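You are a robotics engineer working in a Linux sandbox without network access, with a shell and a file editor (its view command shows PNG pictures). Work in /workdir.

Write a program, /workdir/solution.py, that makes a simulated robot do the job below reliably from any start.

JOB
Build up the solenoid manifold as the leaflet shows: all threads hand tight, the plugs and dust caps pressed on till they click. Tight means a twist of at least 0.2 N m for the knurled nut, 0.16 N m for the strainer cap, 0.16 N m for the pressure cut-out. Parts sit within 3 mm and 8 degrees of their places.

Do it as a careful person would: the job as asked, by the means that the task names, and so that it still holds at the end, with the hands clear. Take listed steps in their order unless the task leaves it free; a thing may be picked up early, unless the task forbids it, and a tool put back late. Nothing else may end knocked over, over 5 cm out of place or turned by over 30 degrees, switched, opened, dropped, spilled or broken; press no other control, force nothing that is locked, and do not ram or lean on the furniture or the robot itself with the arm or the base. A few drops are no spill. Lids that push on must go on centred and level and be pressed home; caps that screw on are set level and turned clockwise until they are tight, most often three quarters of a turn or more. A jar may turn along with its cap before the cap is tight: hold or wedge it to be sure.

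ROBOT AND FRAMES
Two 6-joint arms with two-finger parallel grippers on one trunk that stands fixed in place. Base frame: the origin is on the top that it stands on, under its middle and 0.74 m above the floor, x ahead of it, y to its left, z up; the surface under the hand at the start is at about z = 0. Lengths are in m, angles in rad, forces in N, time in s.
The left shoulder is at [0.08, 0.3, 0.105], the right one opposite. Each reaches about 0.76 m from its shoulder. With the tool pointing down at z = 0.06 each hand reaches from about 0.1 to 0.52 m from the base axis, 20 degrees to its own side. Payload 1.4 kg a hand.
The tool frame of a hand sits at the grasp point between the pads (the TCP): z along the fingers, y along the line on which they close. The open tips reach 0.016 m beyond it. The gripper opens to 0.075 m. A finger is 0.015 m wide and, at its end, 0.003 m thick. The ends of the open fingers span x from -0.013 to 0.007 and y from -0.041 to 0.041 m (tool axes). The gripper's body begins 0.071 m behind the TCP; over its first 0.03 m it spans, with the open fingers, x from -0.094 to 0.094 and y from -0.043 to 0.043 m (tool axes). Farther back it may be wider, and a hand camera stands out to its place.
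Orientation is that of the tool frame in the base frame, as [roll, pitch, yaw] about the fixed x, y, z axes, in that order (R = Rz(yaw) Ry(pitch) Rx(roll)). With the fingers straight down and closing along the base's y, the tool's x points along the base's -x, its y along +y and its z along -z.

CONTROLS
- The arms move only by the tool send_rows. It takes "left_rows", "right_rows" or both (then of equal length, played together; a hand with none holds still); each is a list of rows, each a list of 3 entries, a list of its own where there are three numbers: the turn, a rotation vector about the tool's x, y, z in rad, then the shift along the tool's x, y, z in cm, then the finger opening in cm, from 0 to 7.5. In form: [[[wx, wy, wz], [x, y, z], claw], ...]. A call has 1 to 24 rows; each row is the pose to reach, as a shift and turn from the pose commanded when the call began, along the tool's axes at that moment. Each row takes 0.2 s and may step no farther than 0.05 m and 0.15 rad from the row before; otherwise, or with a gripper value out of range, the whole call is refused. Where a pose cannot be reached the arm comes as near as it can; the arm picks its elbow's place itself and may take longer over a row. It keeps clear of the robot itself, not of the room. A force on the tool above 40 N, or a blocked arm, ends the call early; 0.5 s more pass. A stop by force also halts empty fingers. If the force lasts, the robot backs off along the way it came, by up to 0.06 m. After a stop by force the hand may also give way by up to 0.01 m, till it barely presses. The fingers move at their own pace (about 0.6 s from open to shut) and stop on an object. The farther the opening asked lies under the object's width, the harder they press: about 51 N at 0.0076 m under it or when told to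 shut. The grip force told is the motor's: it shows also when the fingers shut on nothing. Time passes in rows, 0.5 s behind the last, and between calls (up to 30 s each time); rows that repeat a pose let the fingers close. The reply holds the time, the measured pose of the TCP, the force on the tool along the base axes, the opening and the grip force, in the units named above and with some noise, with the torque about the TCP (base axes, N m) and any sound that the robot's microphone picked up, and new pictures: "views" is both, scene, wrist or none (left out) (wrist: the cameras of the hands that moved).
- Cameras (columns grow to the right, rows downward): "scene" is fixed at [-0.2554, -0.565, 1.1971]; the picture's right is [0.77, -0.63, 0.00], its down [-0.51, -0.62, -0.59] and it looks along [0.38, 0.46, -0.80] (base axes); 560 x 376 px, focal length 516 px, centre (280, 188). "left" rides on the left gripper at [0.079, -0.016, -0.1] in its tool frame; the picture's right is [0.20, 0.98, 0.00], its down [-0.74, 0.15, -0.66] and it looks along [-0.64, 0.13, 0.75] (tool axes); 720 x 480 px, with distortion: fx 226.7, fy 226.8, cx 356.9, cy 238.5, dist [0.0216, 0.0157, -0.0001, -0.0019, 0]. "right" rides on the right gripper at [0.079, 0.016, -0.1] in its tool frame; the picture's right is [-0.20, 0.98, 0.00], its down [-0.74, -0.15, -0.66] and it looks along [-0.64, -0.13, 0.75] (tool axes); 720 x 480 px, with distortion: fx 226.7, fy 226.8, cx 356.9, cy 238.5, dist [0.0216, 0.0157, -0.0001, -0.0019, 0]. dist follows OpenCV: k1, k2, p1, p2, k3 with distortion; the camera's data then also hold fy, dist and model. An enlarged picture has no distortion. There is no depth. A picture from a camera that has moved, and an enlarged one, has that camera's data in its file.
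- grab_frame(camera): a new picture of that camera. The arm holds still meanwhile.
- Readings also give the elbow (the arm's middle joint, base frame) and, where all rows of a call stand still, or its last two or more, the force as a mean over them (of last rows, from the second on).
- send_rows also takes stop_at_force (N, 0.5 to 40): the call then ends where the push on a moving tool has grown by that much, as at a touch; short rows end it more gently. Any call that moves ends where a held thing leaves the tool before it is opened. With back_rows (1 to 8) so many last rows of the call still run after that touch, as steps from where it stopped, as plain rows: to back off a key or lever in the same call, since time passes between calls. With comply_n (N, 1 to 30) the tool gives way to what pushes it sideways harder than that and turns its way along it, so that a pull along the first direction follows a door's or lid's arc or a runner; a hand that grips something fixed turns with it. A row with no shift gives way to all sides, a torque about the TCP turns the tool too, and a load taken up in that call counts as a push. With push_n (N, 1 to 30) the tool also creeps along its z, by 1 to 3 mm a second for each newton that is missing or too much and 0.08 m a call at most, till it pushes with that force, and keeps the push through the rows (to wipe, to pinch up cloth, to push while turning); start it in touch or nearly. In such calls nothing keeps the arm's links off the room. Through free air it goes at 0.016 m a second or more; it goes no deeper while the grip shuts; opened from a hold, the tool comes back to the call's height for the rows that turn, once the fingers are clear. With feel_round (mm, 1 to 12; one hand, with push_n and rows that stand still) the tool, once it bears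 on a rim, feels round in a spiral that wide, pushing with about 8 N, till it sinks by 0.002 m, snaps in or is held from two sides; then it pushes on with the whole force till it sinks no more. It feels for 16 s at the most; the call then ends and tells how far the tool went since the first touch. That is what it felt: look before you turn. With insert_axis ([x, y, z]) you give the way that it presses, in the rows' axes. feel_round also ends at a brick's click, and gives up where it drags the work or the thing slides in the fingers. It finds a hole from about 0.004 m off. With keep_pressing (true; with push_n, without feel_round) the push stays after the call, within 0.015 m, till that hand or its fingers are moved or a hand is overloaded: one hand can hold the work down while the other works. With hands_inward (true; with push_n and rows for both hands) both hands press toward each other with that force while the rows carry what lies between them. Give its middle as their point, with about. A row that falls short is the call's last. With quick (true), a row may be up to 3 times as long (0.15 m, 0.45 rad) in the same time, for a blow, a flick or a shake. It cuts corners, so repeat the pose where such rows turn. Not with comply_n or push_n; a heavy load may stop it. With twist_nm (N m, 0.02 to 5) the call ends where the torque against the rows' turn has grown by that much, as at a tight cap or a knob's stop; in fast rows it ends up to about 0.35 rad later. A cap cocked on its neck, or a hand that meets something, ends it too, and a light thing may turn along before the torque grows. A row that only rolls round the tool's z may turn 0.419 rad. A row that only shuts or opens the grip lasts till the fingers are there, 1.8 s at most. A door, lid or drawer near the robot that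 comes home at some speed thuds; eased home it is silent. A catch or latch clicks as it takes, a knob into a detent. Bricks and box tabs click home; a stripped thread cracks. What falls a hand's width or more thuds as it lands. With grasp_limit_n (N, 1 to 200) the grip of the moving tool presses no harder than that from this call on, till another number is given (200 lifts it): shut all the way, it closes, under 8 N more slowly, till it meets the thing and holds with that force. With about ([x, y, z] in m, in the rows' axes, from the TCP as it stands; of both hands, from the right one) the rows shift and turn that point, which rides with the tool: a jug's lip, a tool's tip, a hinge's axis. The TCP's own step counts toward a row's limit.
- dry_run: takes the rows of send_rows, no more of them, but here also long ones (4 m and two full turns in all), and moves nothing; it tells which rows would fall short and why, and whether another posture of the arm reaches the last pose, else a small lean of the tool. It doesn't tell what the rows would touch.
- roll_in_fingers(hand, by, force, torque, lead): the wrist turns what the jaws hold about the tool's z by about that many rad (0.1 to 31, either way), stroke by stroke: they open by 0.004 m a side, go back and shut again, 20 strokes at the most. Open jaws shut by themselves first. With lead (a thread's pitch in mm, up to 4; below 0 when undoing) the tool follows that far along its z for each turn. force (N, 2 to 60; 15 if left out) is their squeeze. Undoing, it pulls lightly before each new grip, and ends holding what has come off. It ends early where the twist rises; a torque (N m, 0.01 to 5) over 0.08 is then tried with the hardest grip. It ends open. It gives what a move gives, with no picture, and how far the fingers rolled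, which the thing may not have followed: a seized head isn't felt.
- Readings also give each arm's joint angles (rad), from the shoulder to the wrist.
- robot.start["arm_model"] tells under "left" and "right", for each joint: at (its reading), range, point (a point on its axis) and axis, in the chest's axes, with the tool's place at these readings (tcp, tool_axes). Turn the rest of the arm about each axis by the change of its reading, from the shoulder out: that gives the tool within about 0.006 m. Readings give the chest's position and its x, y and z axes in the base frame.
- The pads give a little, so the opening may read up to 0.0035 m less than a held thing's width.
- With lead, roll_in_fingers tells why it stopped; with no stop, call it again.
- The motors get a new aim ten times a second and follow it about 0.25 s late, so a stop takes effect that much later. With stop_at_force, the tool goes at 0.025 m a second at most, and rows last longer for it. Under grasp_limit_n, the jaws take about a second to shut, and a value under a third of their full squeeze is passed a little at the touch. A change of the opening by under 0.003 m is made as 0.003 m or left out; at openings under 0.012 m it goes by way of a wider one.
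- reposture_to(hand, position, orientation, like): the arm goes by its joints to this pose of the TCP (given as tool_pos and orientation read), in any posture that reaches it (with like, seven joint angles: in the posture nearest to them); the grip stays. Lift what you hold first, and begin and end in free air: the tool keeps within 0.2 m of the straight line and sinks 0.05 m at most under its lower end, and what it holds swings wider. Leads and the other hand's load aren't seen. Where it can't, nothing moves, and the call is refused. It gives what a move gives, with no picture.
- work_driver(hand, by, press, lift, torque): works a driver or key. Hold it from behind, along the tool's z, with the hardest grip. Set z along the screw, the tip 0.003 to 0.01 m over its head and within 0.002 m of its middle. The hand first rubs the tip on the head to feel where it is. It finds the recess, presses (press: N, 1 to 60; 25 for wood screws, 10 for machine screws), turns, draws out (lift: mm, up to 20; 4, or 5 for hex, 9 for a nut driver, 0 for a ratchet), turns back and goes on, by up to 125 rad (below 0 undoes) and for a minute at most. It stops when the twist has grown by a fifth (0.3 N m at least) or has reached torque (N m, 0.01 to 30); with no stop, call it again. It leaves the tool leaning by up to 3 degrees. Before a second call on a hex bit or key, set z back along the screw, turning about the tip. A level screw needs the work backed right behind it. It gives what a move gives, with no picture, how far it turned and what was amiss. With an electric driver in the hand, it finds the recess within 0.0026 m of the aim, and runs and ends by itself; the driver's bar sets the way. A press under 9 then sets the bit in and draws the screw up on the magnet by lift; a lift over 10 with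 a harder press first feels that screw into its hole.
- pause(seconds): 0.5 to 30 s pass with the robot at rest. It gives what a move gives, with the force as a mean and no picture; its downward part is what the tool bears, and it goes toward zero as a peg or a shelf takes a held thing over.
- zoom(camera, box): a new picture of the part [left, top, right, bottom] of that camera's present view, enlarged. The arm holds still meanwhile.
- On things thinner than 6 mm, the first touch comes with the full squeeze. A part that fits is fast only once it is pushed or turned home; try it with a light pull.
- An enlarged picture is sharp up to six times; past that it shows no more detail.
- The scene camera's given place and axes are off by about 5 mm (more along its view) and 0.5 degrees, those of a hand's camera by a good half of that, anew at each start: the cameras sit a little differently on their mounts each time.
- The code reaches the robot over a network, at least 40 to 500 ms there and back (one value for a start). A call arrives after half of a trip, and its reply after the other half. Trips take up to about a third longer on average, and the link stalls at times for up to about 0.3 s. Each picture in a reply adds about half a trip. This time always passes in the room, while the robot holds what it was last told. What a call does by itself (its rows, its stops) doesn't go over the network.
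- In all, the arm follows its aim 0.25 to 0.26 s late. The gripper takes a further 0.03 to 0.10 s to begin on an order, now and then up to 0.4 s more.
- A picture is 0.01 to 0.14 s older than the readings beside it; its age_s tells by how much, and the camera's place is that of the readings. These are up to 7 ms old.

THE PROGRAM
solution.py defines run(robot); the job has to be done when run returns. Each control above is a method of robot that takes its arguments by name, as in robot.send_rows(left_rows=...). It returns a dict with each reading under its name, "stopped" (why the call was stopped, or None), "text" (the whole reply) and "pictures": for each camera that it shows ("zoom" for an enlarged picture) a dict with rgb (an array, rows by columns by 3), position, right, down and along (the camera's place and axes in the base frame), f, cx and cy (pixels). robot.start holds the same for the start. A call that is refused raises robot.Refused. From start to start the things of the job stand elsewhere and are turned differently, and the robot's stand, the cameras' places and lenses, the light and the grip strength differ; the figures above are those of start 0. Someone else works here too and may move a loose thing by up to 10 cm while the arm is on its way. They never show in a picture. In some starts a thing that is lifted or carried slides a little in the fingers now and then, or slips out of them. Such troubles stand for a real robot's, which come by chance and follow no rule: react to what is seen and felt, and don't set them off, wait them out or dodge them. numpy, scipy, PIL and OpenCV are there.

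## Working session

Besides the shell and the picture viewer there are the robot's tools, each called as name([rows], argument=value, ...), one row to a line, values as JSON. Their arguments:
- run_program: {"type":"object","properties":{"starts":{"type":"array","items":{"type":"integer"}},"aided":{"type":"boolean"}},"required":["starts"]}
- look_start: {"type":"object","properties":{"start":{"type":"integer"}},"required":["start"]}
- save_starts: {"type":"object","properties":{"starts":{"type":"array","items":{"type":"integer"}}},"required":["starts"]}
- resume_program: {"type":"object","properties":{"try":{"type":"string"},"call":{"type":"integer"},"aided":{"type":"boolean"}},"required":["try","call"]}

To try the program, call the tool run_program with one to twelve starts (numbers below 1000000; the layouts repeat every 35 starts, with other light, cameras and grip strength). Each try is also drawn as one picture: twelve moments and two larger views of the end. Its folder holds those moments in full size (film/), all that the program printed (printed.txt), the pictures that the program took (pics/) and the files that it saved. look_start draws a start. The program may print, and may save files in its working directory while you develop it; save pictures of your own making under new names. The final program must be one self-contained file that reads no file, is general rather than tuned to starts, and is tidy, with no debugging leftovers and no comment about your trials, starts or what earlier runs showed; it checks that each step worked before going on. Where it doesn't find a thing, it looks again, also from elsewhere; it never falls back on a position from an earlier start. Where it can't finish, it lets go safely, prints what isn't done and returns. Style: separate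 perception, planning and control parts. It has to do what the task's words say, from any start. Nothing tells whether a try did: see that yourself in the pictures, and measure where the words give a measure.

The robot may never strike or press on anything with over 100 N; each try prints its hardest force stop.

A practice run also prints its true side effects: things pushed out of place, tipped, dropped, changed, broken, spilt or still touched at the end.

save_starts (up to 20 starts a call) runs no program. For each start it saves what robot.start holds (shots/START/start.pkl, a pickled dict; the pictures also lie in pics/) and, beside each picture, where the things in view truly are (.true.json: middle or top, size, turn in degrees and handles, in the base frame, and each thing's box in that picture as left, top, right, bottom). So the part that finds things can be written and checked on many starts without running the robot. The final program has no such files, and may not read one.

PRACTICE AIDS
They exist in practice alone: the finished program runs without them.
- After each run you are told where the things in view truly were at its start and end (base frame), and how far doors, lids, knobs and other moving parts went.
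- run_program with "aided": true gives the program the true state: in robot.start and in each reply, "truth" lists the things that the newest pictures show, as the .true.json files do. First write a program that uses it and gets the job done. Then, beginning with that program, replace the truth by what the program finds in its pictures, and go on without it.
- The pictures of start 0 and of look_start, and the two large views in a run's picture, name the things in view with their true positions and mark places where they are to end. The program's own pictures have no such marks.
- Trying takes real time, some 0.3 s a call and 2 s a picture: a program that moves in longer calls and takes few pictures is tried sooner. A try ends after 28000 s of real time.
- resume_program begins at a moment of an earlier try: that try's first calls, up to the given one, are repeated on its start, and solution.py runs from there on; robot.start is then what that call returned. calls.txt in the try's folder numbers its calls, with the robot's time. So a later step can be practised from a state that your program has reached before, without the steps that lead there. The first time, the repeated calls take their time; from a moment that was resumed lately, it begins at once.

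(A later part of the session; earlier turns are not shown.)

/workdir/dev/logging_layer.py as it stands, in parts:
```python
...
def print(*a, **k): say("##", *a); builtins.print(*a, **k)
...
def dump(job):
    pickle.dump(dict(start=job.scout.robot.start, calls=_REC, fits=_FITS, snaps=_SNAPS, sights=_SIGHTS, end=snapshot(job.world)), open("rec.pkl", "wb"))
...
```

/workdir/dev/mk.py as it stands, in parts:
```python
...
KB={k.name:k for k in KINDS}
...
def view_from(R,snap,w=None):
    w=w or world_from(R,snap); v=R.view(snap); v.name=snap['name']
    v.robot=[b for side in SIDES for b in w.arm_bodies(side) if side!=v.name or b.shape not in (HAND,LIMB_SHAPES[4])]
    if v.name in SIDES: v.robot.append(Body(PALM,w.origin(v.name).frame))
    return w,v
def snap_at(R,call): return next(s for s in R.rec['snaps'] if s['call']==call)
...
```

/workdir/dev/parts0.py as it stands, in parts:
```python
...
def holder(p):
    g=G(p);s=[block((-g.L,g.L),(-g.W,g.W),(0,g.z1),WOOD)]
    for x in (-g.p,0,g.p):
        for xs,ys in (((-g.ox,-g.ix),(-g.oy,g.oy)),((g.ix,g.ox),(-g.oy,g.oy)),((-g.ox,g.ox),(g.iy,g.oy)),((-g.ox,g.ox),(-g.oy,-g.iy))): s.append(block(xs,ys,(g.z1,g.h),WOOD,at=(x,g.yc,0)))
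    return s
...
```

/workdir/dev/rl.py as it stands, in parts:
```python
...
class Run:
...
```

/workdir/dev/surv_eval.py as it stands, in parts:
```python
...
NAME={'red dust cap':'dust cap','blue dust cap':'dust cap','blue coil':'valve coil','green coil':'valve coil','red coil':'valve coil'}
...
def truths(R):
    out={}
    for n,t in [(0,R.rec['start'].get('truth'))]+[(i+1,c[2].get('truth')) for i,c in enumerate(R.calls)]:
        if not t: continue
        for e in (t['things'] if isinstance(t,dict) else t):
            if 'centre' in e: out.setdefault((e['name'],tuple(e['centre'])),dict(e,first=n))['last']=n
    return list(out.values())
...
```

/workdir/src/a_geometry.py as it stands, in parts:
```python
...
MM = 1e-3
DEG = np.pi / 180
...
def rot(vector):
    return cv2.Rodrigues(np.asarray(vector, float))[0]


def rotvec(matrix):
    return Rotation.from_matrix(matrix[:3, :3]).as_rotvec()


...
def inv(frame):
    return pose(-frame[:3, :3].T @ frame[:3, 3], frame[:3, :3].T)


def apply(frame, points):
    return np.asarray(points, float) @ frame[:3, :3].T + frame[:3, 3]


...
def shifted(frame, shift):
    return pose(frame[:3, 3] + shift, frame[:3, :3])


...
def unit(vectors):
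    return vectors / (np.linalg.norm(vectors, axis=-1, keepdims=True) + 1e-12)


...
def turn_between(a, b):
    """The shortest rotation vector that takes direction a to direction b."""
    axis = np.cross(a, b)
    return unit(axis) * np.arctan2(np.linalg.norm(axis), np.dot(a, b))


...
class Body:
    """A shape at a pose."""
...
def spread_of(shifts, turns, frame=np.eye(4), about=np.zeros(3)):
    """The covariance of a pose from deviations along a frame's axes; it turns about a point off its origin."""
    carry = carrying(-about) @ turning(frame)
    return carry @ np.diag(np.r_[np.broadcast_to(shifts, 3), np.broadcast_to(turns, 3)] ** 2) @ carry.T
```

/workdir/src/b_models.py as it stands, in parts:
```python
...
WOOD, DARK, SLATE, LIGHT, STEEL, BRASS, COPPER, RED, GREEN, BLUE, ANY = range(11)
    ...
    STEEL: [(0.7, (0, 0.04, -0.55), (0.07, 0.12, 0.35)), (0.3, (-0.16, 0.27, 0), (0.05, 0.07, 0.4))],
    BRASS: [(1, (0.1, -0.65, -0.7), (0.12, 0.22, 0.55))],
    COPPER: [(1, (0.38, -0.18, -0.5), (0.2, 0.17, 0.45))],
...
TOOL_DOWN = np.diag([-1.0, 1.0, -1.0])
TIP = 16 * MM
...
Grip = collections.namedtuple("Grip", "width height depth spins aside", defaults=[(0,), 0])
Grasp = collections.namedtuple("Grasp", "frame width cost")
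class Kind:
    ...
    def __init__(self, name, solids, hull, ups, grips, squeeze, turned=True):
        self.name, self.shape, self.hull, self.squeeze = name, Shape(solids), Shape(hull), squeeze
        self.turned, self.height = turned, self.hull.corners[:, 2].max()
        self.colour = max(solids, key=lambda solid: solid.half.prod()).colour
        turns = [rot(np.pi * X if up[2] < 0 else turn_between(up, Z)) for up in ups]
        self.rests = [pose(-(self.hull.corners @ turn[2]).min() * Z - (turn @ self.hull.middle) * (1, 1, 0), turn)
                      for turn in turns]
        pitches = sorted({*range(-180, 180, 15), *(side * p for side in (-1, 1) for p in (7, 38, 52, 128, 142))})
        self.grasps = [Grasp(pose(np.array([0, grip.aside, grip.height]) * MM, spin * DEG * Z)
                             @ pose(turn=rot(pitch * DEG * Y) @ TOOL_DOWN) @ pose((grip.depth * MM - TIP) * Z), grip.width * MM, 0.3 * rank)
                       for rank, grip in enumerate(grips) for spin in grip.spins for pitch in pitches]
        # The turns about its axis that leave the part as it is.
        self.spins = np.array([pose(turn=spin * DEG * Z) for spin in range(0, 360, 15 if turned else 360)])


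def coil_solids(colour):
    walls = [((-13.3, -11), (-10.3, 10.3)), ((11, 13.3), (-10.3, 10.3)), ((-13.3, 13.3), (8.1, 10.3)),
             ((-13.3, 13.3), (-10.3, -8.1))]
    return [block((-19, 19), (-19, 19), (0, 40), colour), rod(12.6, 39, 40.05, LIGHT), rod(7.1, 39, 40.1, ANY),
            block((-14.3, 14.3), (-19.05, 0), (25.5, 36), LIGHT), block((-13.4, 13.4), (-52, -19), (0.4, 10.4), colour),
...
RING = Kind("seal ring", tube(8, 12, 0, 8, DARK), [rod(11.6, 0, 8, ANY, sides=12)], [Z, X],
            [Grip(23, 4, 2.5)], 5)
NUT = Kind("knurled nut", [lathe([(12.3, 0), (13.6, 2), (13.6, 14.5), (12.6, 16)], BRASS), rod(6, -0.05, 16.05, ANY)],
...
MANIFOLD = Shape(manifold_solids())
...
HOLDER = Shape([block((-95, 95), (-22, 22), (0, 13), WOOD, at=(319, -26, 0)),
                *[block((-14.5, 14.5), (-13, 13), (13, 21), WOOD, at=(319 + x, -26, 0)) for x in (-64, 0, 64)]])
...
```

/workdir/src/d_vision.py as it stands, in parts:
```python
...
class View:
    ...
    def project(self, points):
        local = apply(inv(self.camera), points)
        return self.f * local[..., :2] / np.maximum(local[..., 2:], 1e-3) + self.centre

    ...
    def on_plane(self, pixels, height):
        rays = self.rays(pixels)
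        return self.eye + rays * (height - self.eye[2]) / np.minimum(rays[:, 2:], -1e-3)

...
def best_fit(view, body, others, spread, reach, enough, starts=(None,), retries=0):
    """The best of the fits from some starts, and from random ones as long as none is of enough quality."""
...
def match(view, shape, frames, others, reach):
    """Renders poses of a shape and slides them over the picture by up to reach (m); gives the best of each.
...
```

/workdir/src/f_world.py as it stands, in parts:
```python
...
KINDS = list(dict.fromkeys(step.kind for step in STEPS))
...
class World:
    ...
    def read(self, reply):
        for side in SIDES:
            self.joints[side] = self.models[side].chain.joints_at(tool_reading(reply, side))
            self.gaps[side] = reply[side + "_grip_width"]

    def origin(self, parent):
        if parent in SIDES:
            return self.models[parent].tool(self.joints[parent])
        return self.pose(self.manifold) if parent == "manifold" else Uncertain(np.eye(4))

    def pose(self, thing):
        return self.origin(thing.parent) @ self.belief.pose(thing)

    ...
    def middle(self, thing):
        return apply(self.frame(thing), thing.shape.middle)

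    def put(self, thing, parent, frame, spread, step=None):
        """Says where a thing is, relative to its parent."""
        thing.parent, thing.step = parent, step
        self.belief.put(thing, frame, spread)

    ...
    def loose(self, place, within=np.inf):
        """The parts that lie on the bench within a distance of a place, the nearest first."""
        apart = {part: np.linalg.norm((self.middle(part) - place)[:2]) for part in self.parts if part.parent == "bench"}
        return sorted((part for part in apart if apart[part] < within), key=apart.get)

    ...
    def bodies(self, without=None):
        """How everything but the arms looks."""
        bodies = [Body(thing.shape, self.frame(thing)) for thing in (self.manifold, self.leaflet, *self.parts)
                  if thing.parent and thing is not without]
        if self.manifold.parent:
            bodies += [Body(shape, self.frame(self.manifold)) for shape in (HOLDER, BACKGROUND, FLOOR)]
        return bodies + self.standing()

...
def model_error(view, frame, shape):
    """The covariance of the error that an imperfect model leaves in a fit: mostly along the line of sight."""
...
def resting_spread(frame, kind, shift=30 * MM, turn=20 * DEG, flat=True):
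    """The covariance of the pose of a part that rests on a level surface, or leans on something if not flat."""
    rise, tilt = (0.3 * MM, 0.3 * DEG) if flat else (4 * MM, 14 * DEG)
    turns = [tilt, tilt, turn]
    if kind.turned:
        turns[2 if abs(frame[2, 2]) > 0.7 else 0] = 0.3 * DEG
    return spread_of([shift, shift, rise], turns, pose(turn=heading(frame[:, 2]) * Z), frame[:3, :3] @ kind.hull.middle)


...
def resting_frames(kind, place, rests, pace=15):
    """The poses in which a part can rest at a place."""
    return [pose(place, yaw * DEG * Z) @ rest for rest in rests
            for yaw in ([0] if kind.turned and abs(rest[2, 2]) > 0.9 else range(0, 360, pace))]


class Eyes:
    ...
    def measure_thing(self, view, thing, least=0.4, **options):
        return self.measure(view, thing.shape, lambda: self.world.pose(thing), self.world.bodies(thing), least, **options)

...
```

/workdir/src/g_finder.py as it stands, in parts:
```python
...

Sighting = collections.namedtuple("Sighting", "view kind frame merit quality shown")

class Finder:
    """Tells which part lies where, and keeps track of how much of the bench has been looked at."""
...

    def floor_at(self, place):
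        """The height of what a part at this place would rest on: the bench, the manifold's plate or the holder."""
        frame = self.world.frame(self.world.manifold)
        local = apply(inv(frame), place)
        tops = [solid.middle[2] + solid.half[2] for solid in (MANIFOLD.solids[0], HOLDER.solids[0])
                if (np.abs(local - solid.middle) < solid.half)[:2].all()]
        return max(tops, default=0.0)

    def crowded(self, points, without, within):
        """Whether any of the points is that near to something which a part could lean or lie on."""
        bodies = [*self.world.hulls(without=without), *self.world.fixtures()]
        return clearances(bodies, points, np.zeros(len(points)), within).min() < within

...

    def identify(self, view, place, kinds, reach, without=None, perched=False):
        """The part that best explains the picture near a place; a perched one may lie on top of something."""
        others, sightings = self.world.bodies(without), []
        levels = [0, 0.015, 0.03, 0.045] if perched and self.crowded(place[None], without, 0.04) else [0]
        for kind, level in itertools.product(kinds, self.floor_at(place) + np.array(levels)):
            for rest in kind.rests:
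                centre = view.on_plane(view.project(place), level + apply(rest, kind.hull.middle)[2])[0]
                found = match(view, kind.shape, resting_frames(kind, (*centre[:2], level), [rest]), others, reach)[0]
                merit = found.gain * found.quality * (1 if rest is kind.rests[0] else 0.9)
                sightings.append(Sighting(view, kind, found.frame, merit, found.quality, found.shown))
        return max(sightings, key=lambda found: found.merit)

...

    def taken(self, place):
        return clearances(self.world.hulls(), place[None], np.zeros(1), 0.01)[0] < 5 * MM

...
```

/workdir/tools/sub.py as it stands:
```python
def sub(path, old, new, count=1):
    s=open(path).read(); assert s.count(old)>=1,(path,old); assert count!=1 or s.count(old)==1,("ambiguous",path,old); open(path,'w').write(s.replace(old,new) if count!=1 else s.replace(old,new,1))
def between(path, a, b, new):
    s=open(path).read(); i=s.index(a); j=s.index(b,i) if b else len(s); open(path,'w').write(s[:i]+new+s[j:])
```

View /tmp/a.png

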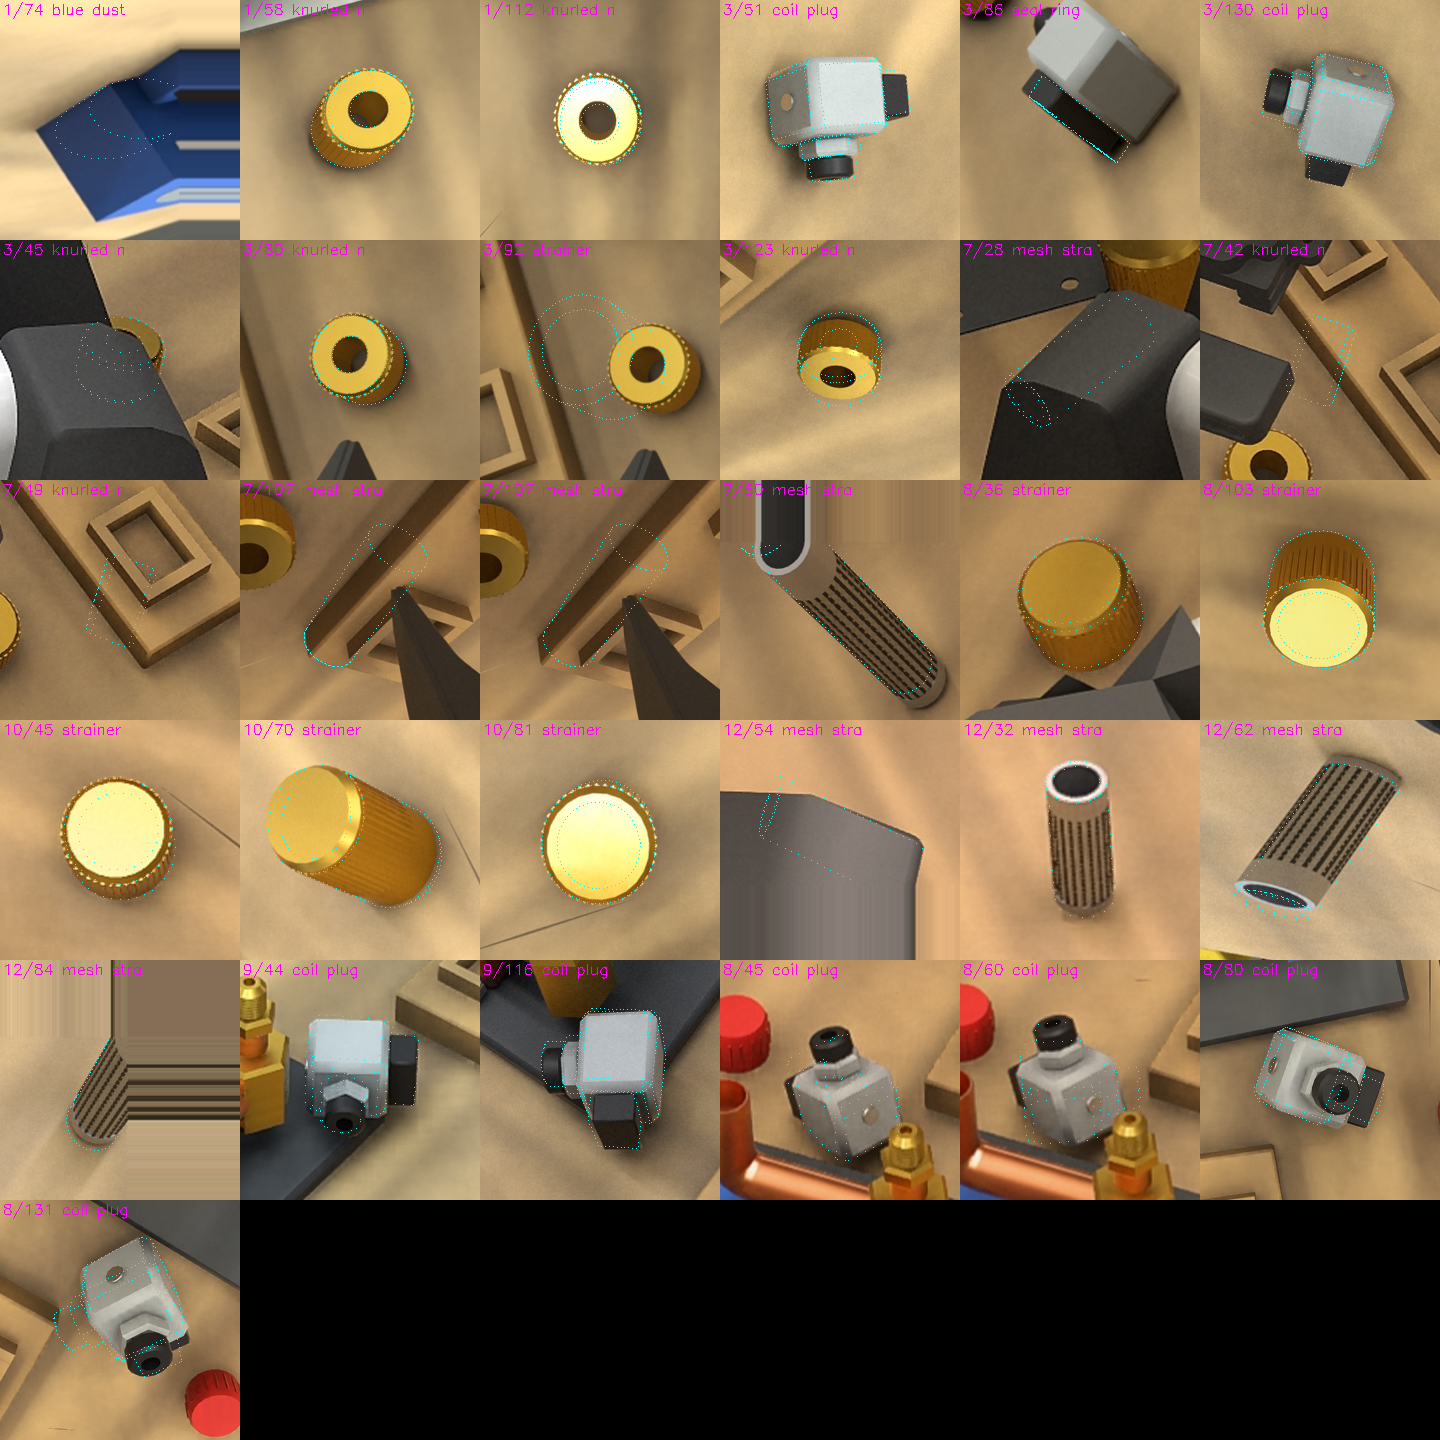

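```bash
cd /workdir && cat tools/sub.py && cp -r src old/src_022 && python3 - <<'E'
import sys; sys.path.insert(0,'tools')
from sub import *
sub('src/b_models.py','''    BRASS: [(1, (0.1, -0.65, -0.7), (0.12, 0.22, 0.55))],''','''    BRASS: [(0.9, (0.1, -0.65, -0.7), (0.12, 0.22, 0.55)), (0.1, (-0.21, -0.15, 0.35), (0.05, 0.22, 0.2))],''')
between('src/b_models.py','''        turns = [rot(np.pi * X''','''        # The turns about its axis''','''        self.rests = [self.resting(up) for up in ups]
        self.leanings = [self.resting(rot(yaw * Z) @ rot(slant * Y) @ Z) for slant in np.arange(15, 180, 30) * DEG
                         for yaw in np.arange(0, 6, 9 if turned else 0.52 / np.sin(slant))]
        pitches = sorted({*range(-180, 180, 15), *(side * p for side in (-1, 1) for p in (7, 38, 52, 128, 142))})
        self.grasps = [Grasp(pose(np.array([0, grip.aside, grip.height]) * MM, spin * DEG * Z)
                             @ pose(turn=rot(pitch * DEG * Y) @ TOOL_DOWN) @ pose((grip.depth * MM - TIP) * Z),
                             grip.width * MM, 0.3 * rank)
                       for rank, grip in enumerate(grips) for spin in grip.spins for pitch in pitches]
''')
sub('src/b_models.py','''range(0, 360, 15 if turned else 360)])
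''','''range(0, 360, 15 if turned else 360)])

    def resting(self, up):
        """The pose in which the part, with one of its directions up, touches the bench over the origin."""
        turn = rot(np.pi * X if up[2] < -0.99 else turn_between(up, Z))
        return pose(-(self.hull.corners @ turn[2]).min() * Z - (turn @ self.hull.middle) * (1, 1, 0), turn)
''')
sub('src/b_models.py','''[Grip(23, 4, 2.5)], 5)''','''[Grip(23, 4, 2.5), Grip(23, 4, 1.2)], 5)''')
E
sed -n 25,62p src/b_models.py
```

```text
def sub(path, old, new, count=1):
    s=open(path).read(); assert s.count(old)>=1,(path,old); assert count!=1 or s.count(old)==1,("ambiguous",path,old); open(path,'w').write(s.replace(old,new) if count!=1 else s.replace(old,new,1))
def between(path, a, b, new):
    s=open(path).read(); i=s.index(a); j=s.index(b,i) if b else len(s); open(path,'w').write(s[:i]+new+s[j:])
Grip = collections.namedtuple("Grip", "width height depth spins aside", defaults=[(0,), 0])
Grasp = collections.namedtuple("Grasp", "frame width cost")


class Kind:
    """A kind of part, standing on its origin: its looks, its hull, the sides it can rest on and its grasps.

    A grip closes across the part's upright axis at a height, with the finger tips a depth beyond that point."""

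    def __init__(self, name, solids, hull, ups, grips, squeeze, turned=True):
        self.name, self.shape, self.hull, self.squeeze = name, Shape(solids), Shape(hull), squeeze
        self.turned, self.height = turned, self.hull.corners[:, 2].max()
        self.colour = max(solids, key=lambda solid: solid.half.prod()).colour
        self.rests = [self.resting(up) for up in ups]
        self.leanings = [self.resting(rot(yaw * Z) @ rot(slant * Y) @ Z) for slant in np.arange(15, 180, 30) * DEG
                         for yaw in np.arange(0, 6, 9 if turned else 0.52 / np.sin(slant))]
        pitches = sorted({*range(-180, 180, 15), *(side * p for side in (-1, 1) for p in (7, 38, 52, 128, 142))})
        self.grasps = [Grasp(pose(np.array([0, grip.aside, grip.height]) * MM, spin * DEG * Z)
                             @ pose(turn=rot(pitch * DEG * Y) @ TOOL_DOWN) @ pose((grip.depth * MM - TIP) * Z),
                             grip.width * MM, 0.3 * rank)
                       for rank, grip in enumerate(grips) for spin in grip.spins for pitch in pitches]
        # The turns about its axis that leave the part as it is.
        self.spins = np.array([pose(turn=spin * DEG * Z) for spin in range(0, 360, 15 if turned else 360)])

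    def resting(self, up):
        """The pose in which the part, with one of its directions up, touches the bench over the origin."""
        turn = rot(np.pi * X if up[2] < -0.99 else turn_between(up, Z))
        return pose(-(self.hull.corners @ turn[2]).min() * Z - (turn @ self.hull.middle) * (1, 1, 0), turn)


def coil_solids(colour):
    walls = [((-13.3, -11), (-10.3, 10.3)), ((11, 13.3), (-10.3, 10.3)), ((-13.3, 13.3), (8.1, 10.3)),
             ((-13.3, 13.3), (-10.3, -8.1))]
    return [block((-19, 19), (-19, 19), (0, 40), colour), rod(12.6, 39, 40.05, LIGHT), rod(7.1, 39, 40.1, ANY),
            block((-14.3, 14.3), (-19.05, 0), (25.5, 36), LIGHT), block((-13.4, 13.4), (-52, -19), (0.4, 10.4), colour),
            *[block(xs, ys, (10.4, 20.8), DARK, at=(0, -39, 0)) for xs, ys in walls]]
```

```bash
cd /workdir && python3 - <<'E'
import sys; sys.path.insert(0,'tools')
from sub import *
sub('src/f_world.py','abs(rest[2, 2]) > 0.9 else','abs(rest[2, 2]) > 0.99 else')
sub('src/f_world.py','else (4 * MM, 14 * DEG)','else (2 * MM, 14 * DEG)')
sub('src/g_finder.py','''Sighting = collections.namedtuple("Sighting", "view kind frame merit quality shown")''',
'''# The merit is the area (square mm) whose colour a part explains, and the quality the share of its edges that is seen.
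Sighting = collections.namedtuple("Sighting", "view kind frame flat merit quality")''')
between('src/g_finder.py','    def floor_at(','    def crowded(','''    def floors(self, points):
        """The height of what lies under each point: the bench, the manifold's plate or the holder."""
        local = apply(inv(self.world.frame(self.world.manifold)), points)
        return np.max([(solid.middle[2] + solid.half[2]) * (np.abs(local - solid.middle) < solid.half)[:, :2].all(1)
                       for solid in (MANIFOLD.solids[0], HOLDER.solids[0])], axis=0)

    def hovering(self, kind, frame):
        """How far a part in a pose would be over what lies under it."""
        corners = apply(frame, kind.hull.corners)
        return (corners[:, 2] - self.floors(0.85 * corners + 0.15 * corners.mean(0))).min()

''')
between('src/g_finder.py','    def identify(','    def taken(','''    def guesses(self, view, place, kind, rests, levels, others, reach):
        """Sightings by colour alone, for ways of resting on levels near a place; the best first."""
        sightings = []
        for rest, level in itertools.product(rests, levels):
            centre = view.on_plane(view.project(place), level + apply(rest, kind.hull.middle)[2])[0]
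            found = match(view, kind.shape, resting_frames(kind, (*centre[:2], level), [rest]), others, reach)[0]
            merit = found.gain * found.quality * (found.quality > 0.5 and found.shown > 0.45)
            sightings.append(Sighting(view, kind, found.frame, rests is kind.rests, merit, 0.0))
        return sorted(sightings, key=lambda found: -found.merit)

    def judged(self, guess, others, perched):
        """A guess fitted to the edges, with less credit for an unusual pose or one in which nothing bears the part."""
        view, kind, frame = guess[:3]
        spread = resting_spread(frame, kind, 4 * MM, flat=guess.flat)
        found = best_fit(view, Body(kind.shape, frame), others, spread, 12, 0.65, retries=1 if guess.flat else 3)
        frame, usual = found.frame, abs(abs(found.frame[2, :3] @ kind.rests[0][2, :3]) - 1) < 0.02 and found.frame[2, 2] > -0.5
        if not guess.flat and not perched:
            sight = apply(frame, kind.hull.middle) - view.eye
            frame = shifted(frame, -sight / sight[2] * np.clip(self.hovering(kind, frame), -0.01, 0.01))
        borne = perched or abs(self.hovering(kind, frame)) < 2 * MM
        return guess._replace(frame=frame, quality=(found.quality - 0.07 * (not usual) - 0.15 * (not borne)) * (found.count > 30))

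    def identify(self, view, place, kinds, reach, without=None, perched=False):
        """The part that best explains the picture near a place; a perched one may lie on top of something."""
        others, crowded = self.world.bodies(without), self.crowded(place[None], without, 0.03)
        levels = set(self.floors(place + 0.02 * np.array([X, Y, -X, -Y, 0 * Z])))
        levels |= {0.025, 0.04, 0.055} if perched and crowded else set()
        guesses = max((self.guesses(view, place, kind, kind.rests, levels, others, reach) for kind in kinds),
                      key=lambda guesses: guesses[0].merit)
        best = guesses[0]
        if best.merit < 60:
            return best
        for rests in (best.kind.rests, best.kind.leanings):
            if rests is not best.kind.rests:
                if best.quality > 0.65 or not crowded:
                    break
                level = apply(best.frame, best.kind.hull.corners)[:, 2].min()
                guesses = self.guesses(view, place, best.kind, rests, [level], others, reach)
            judged = [self.judged(guess, others, perched) for guess in guesses[:8] if guess.merit > 0.5 * guesses[0].merit]
            best = max([best, *judged], key=lambda found: found.quality)
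        return best

    def register(self, part, sighting):
        """Takes a sighting as a part's pose."""
        self.world.put(part, "bench", sighting.frame, resting_spread(sighting.frame, part.kind, flat=sighting.flat))
        if not self.eyes.measure_thing(sighting.view, part, 0.4, starts=[sighting.frame]):
            part.parent = None
        return part.parent is not None

''')
E
cat > dev/ident_eval.py <<'E'
exec(open('/workdir/dev/mk.py').read())
__name__='x'; exec(open('/workdir/dev/surv_eval.py').read().split('\n',1)[1])
class E0: pass
def finder_for(R,call):
    w,v=view_from(R,snap_at(R,call)); e=E0(); e.world=w; return Finder(e),w,v
def evaluate(d):
    R=Run(d); T=truths(R); out=[]
    # gauge
    errs=[]
    for name,parent,f in R.rec['end']['things']:
        if name in KB:
            c=apply(f,KB[name].hull.middle); t=min(T,key=lambda t:np.linalg.norm(t['centre']-c)); errs.append(c-t['centre'])
    g=np.median(errs,0)*(1,1,0)
    for s in R.rec['sights']:
        F,w,v=finder_for(R,s['call']); place=s['place']; kind=KB[s['kind']]
        me=next((p for p in w.loose(place,0.002) if p.kind is kind),None)
        t0=time.process_time()
        kinds=[kind] if me else [k for k in KINDS if k.colour==kind.colour]
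        f=F.identify(v,place,kinds,0.018,me)
        c=apply(f.frame,f.kind.hull.middle)
        C=[t for t in T if t['name']==NAME.get(f.kind.name,f.kind.name)]; t=min(C,key=lambda t:np.linalg.norm(t['centre']+g-c))
        e=c-g-t['centre']; tilt=np.arccos(f.frame[2,2].clip(-1,1))/DEG
        ok=np.linalg.norm(e)<0.014 or (f.kind.name=='blue dust cap' and f.merit>250)
        right=ok and abs(tilt-t['tilt'])<8 and (abs(e[2])<2.5*MM)
        out.append(dict(run=d,call=s['call'],cam=v.name,kind=f.kind.name,merit=f.merit,q=f.quality,flat=f.flat,ok=ok,right=right,e=e,tilt=tilt,ttilt=t['tilt'],frame=f.frame,cpu=time.process_time()-t0,me=bool(me)))
    return out
if len(sys.argv)>1:
    import multiprocessing as mp
    cv2.setNumThreads(1)
    with mp.Pool(2) as p: res=sum(p.map(evaluate,sys.argv[1:]),[])
    pickle.dump(res,open('/tmp/ident.pkl','wb'))
E
cat > dev/ident_show.py <<'E'
import pickle,numpy as np
res=pickle.load(open('/tmp/ident.pkl','rb'))
print('cpu mean %.2f max %.1f'%(np.mean([r['cpu'] for r in res]),max(r['cpu'] for r in res)))
for k in sorted({r['kind'] for r in res}):
    for cam in ('scene','hand'):
        Q=sorted(r['q'] for r in res if r['kind']==k and r['right'] and r['merit']>60 and (r['cam']=='scene')==(cam=='scene'))
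        if Q: print('%-17s %-5s n%3d low'%(k,cam,len(Q)),np.round(Q[:5],2),'med %.2f'%np.median(Q))
for r in res:
    if (not r['right'] and r['q']>0.4) or (r['me'] and r['q']<0.55): print(r['run'][-7:],r['call'],r['cam'],r['kind'],'FP' if not r['ok'] else 'pose','me' if r['me'] else '','m%.0f q%.2f'%(r['merit'],r['q']),'flat' if r['flat'] else 'lean',(r['e']*1000).round(),'tilt %.0f/%d'%(r['tilt'],r['ttilt']))
E
export OMP_NUM_THREADS=1 OPENBLAS_NUM_THREADS=1; time python3 dev/ident_eval.py runs/021_start0 runs/022_start{1..12} && python3 dev/ident_show.py
```

```text
Traceback (most recent call last):
  File "/workdir/dev/ident_eval.py", line 30, in <module>
    with mp.Pool(2) as p: res=sum(p.map(evaluate,sys.argv[1:]),[])
                                  ~~~~~^^^^^^^^^^^^^^^^^^^^^^^
_pickle.PicklingError: Can't pickle <function evaluate at 0x7f694c059da0>: import of module 'x' failed

real	0m0.726s
user	0m0.474s
sys	0m0.145s
```

```bash
cd /workdir && sed -i "s/^__name__='x'; exec(\(.*\))$/__name__='x'; exec(\1); __name__='__main__'/" dev/ident_eval.py && export OMP_NUM_THREADS=1 OPENBLAS_NUM_THREADS=1; time python3 dev/ident_eval.py runs/021_start0 runs/022_start{1..12} && python3 dev/ident_show.py
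```

```text
cpu mean 0.47 max 4.9
blue coil         scene n 15 low [0.72 0.72 0.73 0.76 0.78] med 0.80
blue coil         hand  n 18 low [0.26 0.32 0.37 0.44 0.53] med 0.66
blue dust cap     scene n 13 low [0.87 0.91 0.94 0.94 0.94] med 0.96
blue dust cap     hand  n 12 low [0.34 0.71 0.71 0.73 0.76] med 0.78
coil plug         scene n 35 low [0.6  0.63 0.66 0.66 0.66] med 0.76
coil plug         hand  n 43 low [0.28 0.38 0.4  0.4  0.41] med 0.62
green coil        scene n 15 low [0.79 0.8  0.82 0.83 0.84] med 0.84
green coil        hand  n 21 low [0.11 0.31 0.35 0.36 0.38] med 0.60
knurled nut       scene n 31 low [0.53 0.54 0.56 0.56 0.58] med 0.74
knurled nut       hand  n 45 low [0.31 0.37 0.38 0.38 0.39] med 0.52
mesh strainer     scene n 13 low [0.76 0.81 0.81 0.82 0.84] med 0.86
mesh strainer     hand  n 16 low [0.33 0.33 0.5  0.5  0.56] med 0.75
pressure cut-out  scene n 12 low [0.64 0.65 0.66 0.72 0.75] med 0.76
pressure cut-out  hand  n 14 low [0.5  0.54 0.54 0.56 0.58] med 0.63
red coil          scene n 15 low [0.73 0.75 0.75 0.75 0.75] med 0.76
red coil          hand  n 22 low [0.3  0.44 0.54 0.55 0.57] med 0.68
red dust cap      scene n 10 low [0.88 0.9  0.96 0.97 0.97] med 0.97
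red dust cap      hand  n 14 low [0.39 0.52 0.57 0.57 0.69] med 0.72
seal ring         scene n 27 low [0.8  0.82 0.83 0.84 0.85] med 0.90
seal ring         hand  n 51 low [0.43 0.43 0.45 0.46 0.46] med 0.67
strainer cap      scene n 13 low [0.72 0.8  0.82 0.84 0.9 ] med 0.94
strainer cap      hand  n 14 low [0.33 0.47 0.6  0.66 0.74] med 0.77
_start0 37 scene knurled nut pose  m531 q0.65 flat [-0. -4.  6.] tilt 90/0
_start0 45 scene blue coil FP  m1143 q0.54 flat [17. 17. -0.] tilt 0/0
_start0 62 left blue dust cap pose me m426 q0.41 flat [-470. -205.    3.] tilt 90/0
_start0 84 left knurled nut pose me m565 q0.52 flat [-1. -2.  0.] tilt 0/0
_start0 86 left knurled nut pose me m605 q0.38 flat [ 1. -1.  0.] tilt 0/0
_start0 90 left coil plug pose me m830 q0.55 flat [ 2.  1. -1.] tilt 90/90
_start1 32 scene blue coil FP  m817 q0.54 flat [28. 20. -0.] tilt 0/0
_start1 40 scene coil plug FP  m387 q0.54 lean [ 99. 182.   4.] tilt 47/90
_start1 49 scene coil plug FP  m386 q0.49 flat [106. 177.  -1.] tilt 90/90
_start1 65 left mesh strainer FP  m101 q0.49 lean [ -18. -558.   -5.] tilt 87/0
_start1 69 left green coil FP  m1750 q0.59 flat [-28.   8.   0.] tilt 0/0
_start1 70 left green coil FP  m1544 q0.50 flat [-27.   9.   0.] tilt 0/0
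_start1 90 left blue dust cap FP me m-0 q0.00 flat [156. 637.   0.] tilt 0/0
_start1 99 left seal ring pose me m226 q0.46 flat [2. 1. 0.] tilt 0/0
_start1 103 left blue coil pose me m1549 q0.32 flat [-3. -0. -0.] tilt 0/0
_start1 105 left green coil pose me m2384 q0.53 flat [-2.  5.  0.] tilt 0/0
_start1 107 left red coil pose me m2061 q0.30 flat [ 1.  0. -0.] tilt 0/0
_start1 109 left knurled nut pose me m626 q0.45 flat [ 4. -5.  0.] tilt 0/0
_start1 118 right coil plug pose me m809 q0.53 flat [ 0. -4. -1.] tilt 90/90
_start1 120 right coil plug pose me m872 q0.41 flat [-2. -3. -1.] tilt 90/90
_start2 28 scene green coil FP  m904 q0.53 flat [17. 14. -0.] tilt 0/0
_start2 55 left red coil FP  m708 q0.46 flat [21. -2. -0.] tilt 0/0
_start2 92 left knurled nut pose me m592 q0.51 flat [0. 0. 0.] tilt 0/0
_start2 94 left knurled nut pose me m623 q0.37 flat [ 2. -4.  0.] tilt 0/0
_start2 96 left coil plug pose me m838 q0.48 flat [ 3. -1. -1.] tilt 90/90
_start3 29 scene green coil FP  m360 q0.52 flat [39. -1.  0.] tilt 0/0
_start3 33 scene red coil FP  m1344 q0.59 flat [27. 10.  0.] tilt 0/0
_start3 54 left knurled nut pose  m612 q0.44 flat [5. 2. 6.] tilt 90/0
_start3 81 right knurled nut FP  m181 q0.47 flat [  4. -14.   0.] tilt 0/0
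_start3 85 right seal ring FP  m108 q0.44 lean [  43. -446.    7.] tilt 44/0
_start3 86 right seal ring FP  m63 q0.75 lean [ -53. -363.    8.] tilt 90/0
_start3 87 right seal ring FP  m96 q0.65 lean [  70. -448.    7.] tilt 136/0
_start3 94 right blue dust cap pose  m76 q0.63 lean [ 8. -8.  3.] tilt 160/0
_start3 101 left red dust cap pose me m387 q0.41 flat [-2. -3.  0.] tilt 180/0
_start3 111 left seal ring FP me m0 q0.00 flat [ -43. -350.    0.] tilt 0/0
_start3 121 left knurled nut pose me m556 q0.55 flat [-1. -1.  0.] tilt 0/0
_start3 123 left knurled nut pose me m454 q0.43 flat [-2. -0.  0.] tilt 0/0
_start3 126 right knurled nut pose me m555 q0.39 flat [-1. -7.  0.] tilt 0/0
_start3 134 right coil plug pose me m819 q0.28 flat [-1. -2. -1.] tilt 90/90
_start4 61 left red coil FP  m708 q0.43 flat [12. 19. -0.] tilt 0/0
_start4 85 left seal ring pose me m226 q0.46 flat [-0.  2.  0.] tilt 0/0
_start4 87 left blue coil pose me m1581 q0.37 flat [-5.  1. -0.] tilt 0/0
_start4 93 left knurled nut pose me m590 q0.54 flat [ 1. -1.  0.] tilt 0/0
_start4 96 left knurled nut pose me m560 q0.52 flat [1. 1. 0.] tilt 0/0
_start4 106 left coil plug pose me m704 q0.51 flat [-1. -2. -1.] tilt 90/90
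_start5 33 scene green coil FP  m1185 q0.55 flat [ 1. 30. -0.] tilt 0/0
_start5 49 scene seal ring FP  m74 q0.47 flat [-208. -152.    8.] tilt 90/0
_start5 134 left seal ring pose me m275 q0.53 flat [ 1. -0.  0.] tilt 0/0
_start5 140 left green coil pose me m1465 q0.31 flat [ 2. -6. -0.] tilt 0/0
_start5 142 left red coil pose me m1383 q0.44 flat [-1.  1. -0.] tilt 0/0
_start5 144 left knurled nut pose me m602 q0.48 flat [ 1. -2.  0.] tilt 0/0
_start5 146 left knurled nut pose me m595 q0.40 flat [0. 7. 6.] tilt 90/0
_start5 148 left knurled nut pose me m552 q0.54 flat [-4.  9. -0.] tilt 0/0
_start5 153 right coil plug pose me m781 q0.40 flat [-1. -0. -1.] tilt 90/90
_start6 44 scene red coil FP  m1223 q0.56 flat [ -4. -18.  -0.] tilt 0/0
_start6 84 left blue dust cap FP  m132 q0.43 flat [-284.  567.   -0.] tilt 0/0
_start6 92 right mesh strainer pose me m289 q0.50 flat [1. 4. 0.] tilt 0/0
_start6 98 right strainer cap pose me m1109 q0.33 flat [ 2.  3. -0.] tilt 0/0
_start6 100 right pressure cut-out pose me m752 q0.54 flat [ 4. -1.  0.] tilt 90/90
_start6 105 left seal ring pose me m245 q0.49 flat [-0.  1.  0.] tilt 0/0
_start6 118 right knurled nut pose me m603 q0.45 flat [ 3. -2.  0.] tilt 0/0
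_start6 120 right knurled nut pose me m574 q0.46 flat [-3.  2.  0.] tilt 0/0
_start6 122 right knurled nut pose me m578 q0.44 flat [ 0. -0.  0.] tilt 0/0
_start6 124 right coil plug pose me m874 q0.55 flat [-4.  1. -1.] tilt 90/90
_start7 29 scene coil plug FP  m260 q0.47 flat [-157.  478.   -1.] tilt 90/90
_start7 55 right blue coil FP  m2192 q0.57 flat [-1. 22. -0.] tilt 0/0
_start7 73 left red coil FP  m493 q0.41 flat [-14. -23.  -0.] tilt 0/0
_start7 74 left red dust cap FP  m177 q0.48 lean [121. 252.  13.] tilt 45/0
_start7 79 right mesh strainer FP me m-0 q0.00 flat [-152.   73.   -0.] tilt 0/0
_start7 104 left knurled nut pose me m582 q0.47 flat [ 0. -1.  0.] tilt 0/0
_start7 107 right knurled nut pose me m600 q0.47 flat [-1.  2.  0.] tilt 0/0
_start7 109 right knurled nut pose me m518 q0.48 flat [ 3. -2.  0.] tilt 0/0
_start7 111 right coil plug pose me m782 q0.53 flat [-1. -3. -1.] tilt 90/90
_start8 29 scene green coil FP  m1092 q0.53 flat [  9. -31.  -0.] tilt 0/0
_start8 71 left red coil FP  m531 q0.50 flat [-32.  10.  -0.] tilt 0/0
_start8 72 left blue coil FP  m1297 q0.44 flat [-17. -27.  -0.] tilt 0/0
_start8 76 left coil plug FP  m157 q0.40 lean [106. 412.   1.] tilt 134/68
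_start8 95 left mesh strainer pose me m117 q0.33 flat [ 0.  2. -0.] tilt 0/0
_start8 112 right seal ring pose me m229 q0.43 flat [ 0.  1. -0.] tilt 0/0
_start8 124 left knurled nut pose me m594 q0.31 flat [0. 1. 0.] tilt 0/0
_start8 129 right knurled nut pose me m572 q0.44 flat [ 3. -6.  0.] tilt 0/0
_start8 135 right coil plug pose me m871 q0.40 flat [-2. -3. -1.] tilt 90/90
_start9 31 scene red coil FP  m1102 q0.51 flat [14. 20. -0.] tilt 0/0
_start9 70 left blue dust cap FP  m126 q0.43 lean [-148.  101.    4.] tilt 27/0
_start9 75 right mesh strainer pose me m243 q0.33 flat [-2. -3. -0.] tilt 0/0
_start9 106 right knurled nut pose me m598 q0.52 flat [-0. -1.  0.] tilt 0/0
_start9 108 right knurled nut pose me m546 q0.54 flat [-4. -4.  0.] tilt 0/0
_start9 110 right knurled nut pose me m586 q0.45 flat [-6. -1.  0.] tilt 0/0
_start9 118 right coil plug pose me m787 q0.43 flat [-4. -0. -1.] tilt 90/90
start10 28 scene blue coil FP  m932 q0.51 flat [ 21. -21.  -0.] tilt 0/0
start10 30 scene green coil FP  m778 q0.44 flat [17. 29. -0.] tilt 0/0
start10 31 scene green coil FP  m753 q0.44 flat [17. 29. -0.] tilt 0/0
start10 33 scene red coil FP  m926 q0.56 flat [-11.  19.  -0.] tilt 0/0
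start10 77 right red dust cap pose me m434 q0.39 flat [-12.   4.  -0.] tilt 0/0
start10 88 left seal ring pose me m232 q0.47 flat [4. 2. 0.] tilt 0/0
start10 92 left blue coil FP me m-0 q0.00 flat [-13.  18.   0.] tilt 0/0
start10 99 right knurled nut pose me m519 q0.46 flat [-1. -1.  0.] tilt 0/0
start10 101 right knurled nut pose me m475 q0.55 flat [-1.  1.  0.] tilt 0/0
start10 103 right knurled nut pose me m604 q0.39 flat [-3. -2.  6.] tilt 90/0
start10 105 right coil plug pose me m830 q0.49 flat [-2. -0. -1.] tilt 90/90
start10 107 right coil plug pose me m790 q0.50 flat [ 0. -2. -1.] tilt 90/90
start11 28 scene seal ring FP  m88 q0.52 flat [-155.  172.    8.] tilt 90/0
start11 34 scene blue coil FP  m905 q0.56 flat [-27.  15.   0.] tilt 0/0
start11 38 scene red coil FP  m135 q0.42 flat [  4. -18.  15.] tilt 90/0
start11 63 left red coil FP  m1431 q0.82 flat [ 21. -11.   0.] tilt 0/0
start11 71 left red dust cap pose me m409 q0.52 flat [-0. -4.  0.] tilt 180/0
start11 76 left strainer cap pose me m1256 q0.47 flat [-9.  0. -1.] tilt 0/0
start11 78 left pressure cut-out pose me m828 q0.54 flat [-3.  4.  0.] tilt 90/90
start11 80 left seal ring pose me m229 q0.45 flat [-3. -4.  0.] tilt 0/0
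start11 86 left blue coil pose me m2238 q0.53 flat [-0.  0. -0.] tilt 0/0
start11 92 left knurled nut pose me m550 q0.38 flat [-1. -1.  0.] tilt 0/0
start11 94 left knurled nut pose me m467 q0.77 lean [ 4. -4.  1.] tilt 178/0
start11 98 right knurled nut pose me m520 q0.50 flat [-1. -2.  0.] tilt 0/0
start11 103 left coil plug pose me m379 q0.57 lean [-4.  2.  1.] tilt 80/90
start11 106 right coil plug pose me m934 q0.38 flat [ 0.  1. -1.] tilt 90/90
start12 70 right mesh strainer FP me m-0 q0.00 flat [ -244. -1039.    -0.] tilt 0/0
start12 95 left knurled nut pose me m433 q0.52 flat [-0. -2.  0.] tilt 0/0
start12 97 left knurled nut pose me m523 q0.55 flat [2. 2. 0.] tilt 0/0
start12 99 left knurled nut pose me m464 q0.50 flat [-1.  5. -0.] tilt 0/0
start12 103 left coil plug pose me m619 q0.47 flat [-0.  2. -1.] tilt 90/90
real	3m30.590s
user	6m42.740s
sys	0m1.110s
```

```bash
cd /workdir && python3 - <<'E'
import sys; sys.path.insert(0,'tools')
from sub import *
sub('src/b_models.py','''        self.leanings = [self.resting(rot(yaw * Z) @ rot(slant * Y) @ Z) for slant in np.arange(15, 180, 30) * DEG
''','''        slants = np.arange(15, 180 if np.min(ups, axis=0)[2] < 0 else 90, 30) * DEG
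        self.leanings = [self.resting(rot(yaw * Z) @ rot(slant * Y) @ Z) for slant in slants
''')
sub('src/g_finder.py','"view kind frame flat merit quality")','"view kind frame flat merit quality fitted", defaults=[0, None])')
sub('src/g_finder.py','rests is kind.rests, merit, 0.0))','rests is kind.rests, merit))')
between('src/g_finder.py','    def judged(','    def taken(','''    def judged(self, guess, without, perched):
        """A guess fitted to the edges, with less credit for a pose that is unusual or that the part could not keep."""
        view, kind, frame = guess[:3]
        spread = (resting_spread(frame, kind, 4 * MM, flat=guess.flat) + model_error(view, frame, kind.shape)
                  + spread_of(1.5 * MM, 0.5 * DEG))
        found = best_fit(view, Body(kind.shape, frame), self.world.bodies(without), spread, 12, 0.65, retries=2)
        if guess.flat:
            swing = rotvec(found.frame @ inv(frame))[2]
            frame = pose(found.frame[:3, 3] * (1, 1, 0) + frame[2, 3] * Z, rot(swing * Z) @ frame[:3, :3])
        else:
            sight = unit(apply(found.frame, kind.hull.middle) - view.eye)
            frame = shifted(found.frame, -sight / sight[2] * (not perched) * self.hovering(kind, found.frame))
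        usual = guess.flat and abs(frame[2, 2] - kind.rests[0][2, 2]) < 0.1 and abs(frame[2, 1]) < 0.1
        borne = perched or abs(self.hovering(kind, frame)) < 2 * MM
        core = apply(frame, 0.6 * kind.hull.corners + 0.4 * kind.hull.middle)
        doubts = 0.12 * (not usual) + 0.15 * (not borne) + 0.3 * self.crowded(core, without, 0.1 * MM)
        return guess._replace(frame=frame, quality=(found.quality - doubts) * (found.count > 30), fitted=found.frame)

    def identify(self, view, place, kinds, reach, without=None, perched=False):
        """The part that best explains the picture near a place; a perched one may lie on top of something."""
        others, crowded = self.world.bodies(without), self.crowded(place[None], without, 0.03)
        levels = set(self.floors(place + 0.02 * np.array([X, Y, -X, -Y, 0 * Z])))
        levels |= {0.025, 0.04, 0.055} if perched and crowded else set()

        def best_of(guesses):
            return max((self.judged(guess, without, perched) for guess in guesses[:8] if guess.merit >= 0.5 * guesses[0].merit),
                       key=lambda found: found.quality)

        guesses = max((self.guesses(view, place, kind, kind.rests, levels, others, max(reach, 0.8 * kind.shape.radius))
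                       for kind in kinds), key=lambda guesses: guesses[0].merit)
        if guesses[0].merit < 60:
            return guesses[0]
        best = best_of(guesses)
        if best.quality < 0.55 and crowded:
            corners = apply(best.frame, best.kind.hull.corners)
            guesses = self.guesses(view, corners.mean(0), best.kind, best.kind.leanings, [corners[:, 2].min()], others, reach)
            if guesses[0].merit > best.merit * 0.8:
                best = max(best, best_of(guesses), key=lambda found: found.quality)
        return best

    def register(self, part, sighting):
        """Takes a sighting as a part's pose."""
        self.world.put(part, "bench", sighting.frame, resting_spread(sighting.frame, part.kind, flat=sighting.flat))
        if not self.eyes.measure_thing(sighting.view, part, 0.35, starts=[sighting.fitted]):
            part.parent = None
        return part.parent is not None

''')
E
sed -i "s/^    if (not r\['right'\].*: print(\(.*\))$/    if (not r['right'] and r['q']>0.42 and not ('coil' in r['kind'][-4:] and np.linalg.norm(r['e'])<0.04 and r['q']<0.6)) or (r['me'] and r['right'] and r['q']<0.45): print(\1)/" dev/ident_show.py
export OMP_NUM_THREADS=1 OPENBLAS_NUM_THREADS=1; time python3 dev/ident_eval.py runs/021_start0 runs/022_start{1..12} && python3 dev/ident_show.py
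```

```text
cpu mean 0.45 max 4.5
blue coil         scene n 22 low [0.72 0.72 0.73 0.73 0.73] med 0.80
blue coil         hand  n 19 low [0.66 0.67 0.67 0.71 0.71] med 0.75
blue dust cap     scene n 13 low [0.9  0.94 0.94 0.96 0.96] med 0.97
blue dust cap     hand  n 14 low [0.34 0.58 0.74 0.75 0.76] med 0.78
coil plug         scene n 35 low [0.56 0.64 0.64 0.65 0.66] med 0.77
coil plug         hand  n 44 low [0.36 0.51 0.54 0.55 0.58] med 0.71
green coil        scene n 25 low [0.77 0.78 0.79 0.82 0.82] med 0.85
green coil        hand  n 25 low [0.66 0.7  0.7  0.7  0.71] med 0.77
knurled nut       scene n 32 low [0.53 0.56 0.58 0.6  0.61] med 0.79
knurled nut       hand  n 49 low [0.36 0.48 0.48 0.52 0.52] med 0.64
mesh strainer     scene n 13 low [0.79 0.81 0.83 0.83 0.85] med 0.87
mesh strainer     hand  n 16 low [0.69 0.7  0.73 0.74 0.76] med 0.78
pressure cut-out  scene n 12 low [0.64 0.65 0.73 0.73 0.75] med 0.76
pressure cut-out  hand  n 14 low [0.55 0.56 0.66 0.68 0.69] med 0.73
red coil          scene n 20 low [0.74 0.75 0.75 0.76 0.76] med 0.78
red coil          hand  n 31 low [0.21 0.24 0.25 0.32 0.43] med 0.69
red dust cap      scene n 10 low [0.88 0.9  0.96 0.96 0.97] med 0.97
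red dust cap      hand  n 16 low [0.61 0.71 0.72 0.73 0.73] med 0.77
seal ring         scene n 27 low [0.79 0.82 0.83 0.84 0.84] med 0.88
seal ring         hand  n 51 low [0.45 0.62 0.62 0.64 0.65] med 0.72
strainer cap      scene n 13 low [0.79 0.79 0.9  0.9  0.93] med 0.94
strainer cap      hand  n 14 low [0.57 0.71 0.74 0.74 0.74] med 0.78
_start1 40 scene coil plug FP  m380 q0.47 flat [106. 177.  -0.] tilt 90/90
_start1 49 scene coil plug FP  m389 q0.49 flat [112. 170.  -0.] tilt 90/90
_start1 65 left mesh strainer FP  m105 q0.44 flat [ -18. -552.   -1.] tilt 90/0
_start1 70 left green coil FP  m1591 q0.66 flat [-27.   8.   0.] tilt 0/0
_start1 107 left red coil pose me m2061 q0.32 flat [2. 1. 0.] tilt 0/0
_start3 85 right seal ring FP  m98 q0.45 lean [  61. -447.    7.] tilt 44/0
_start3 86 right seal ring FP  m80 q0.49 flat [ -51. -366.    8.] tilt 90/0
_start3 87 right seal ring FP  m97 q0.60 lean [  70. -448.    7.] tilt 44/0
_start5 49 scene seal ring FP  m74 q0.44 flat [-207. -152.    8.] tilt 90/0
_start5 142 left red coil pose me m1383 q0.43 flat [-1.  1.  0.] tilt 0/0
_start6 84 left blue dust cap FP  m132 q0.43 flat [-284.  567.    0.] tilt 0/0
_start6 88 left seal ring FP  m171 q0.68 lean [  12. -250.    8.] tilt 74/0
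_start7 29 scene coil plug FP  m260 q0.47 flat [-157.  478.   -0.] tilt 90/90
start11 28 scene seal ring FP  m88 q0.51 flat [-155.  172.    8.] tilt 90/0
start11 100 right coil plug pose me m695 q0.36 flat [-0. -1. -0.] tilt 90/90
real	3m28.509s
user	6m28.372s
sys	0m0.986s
```

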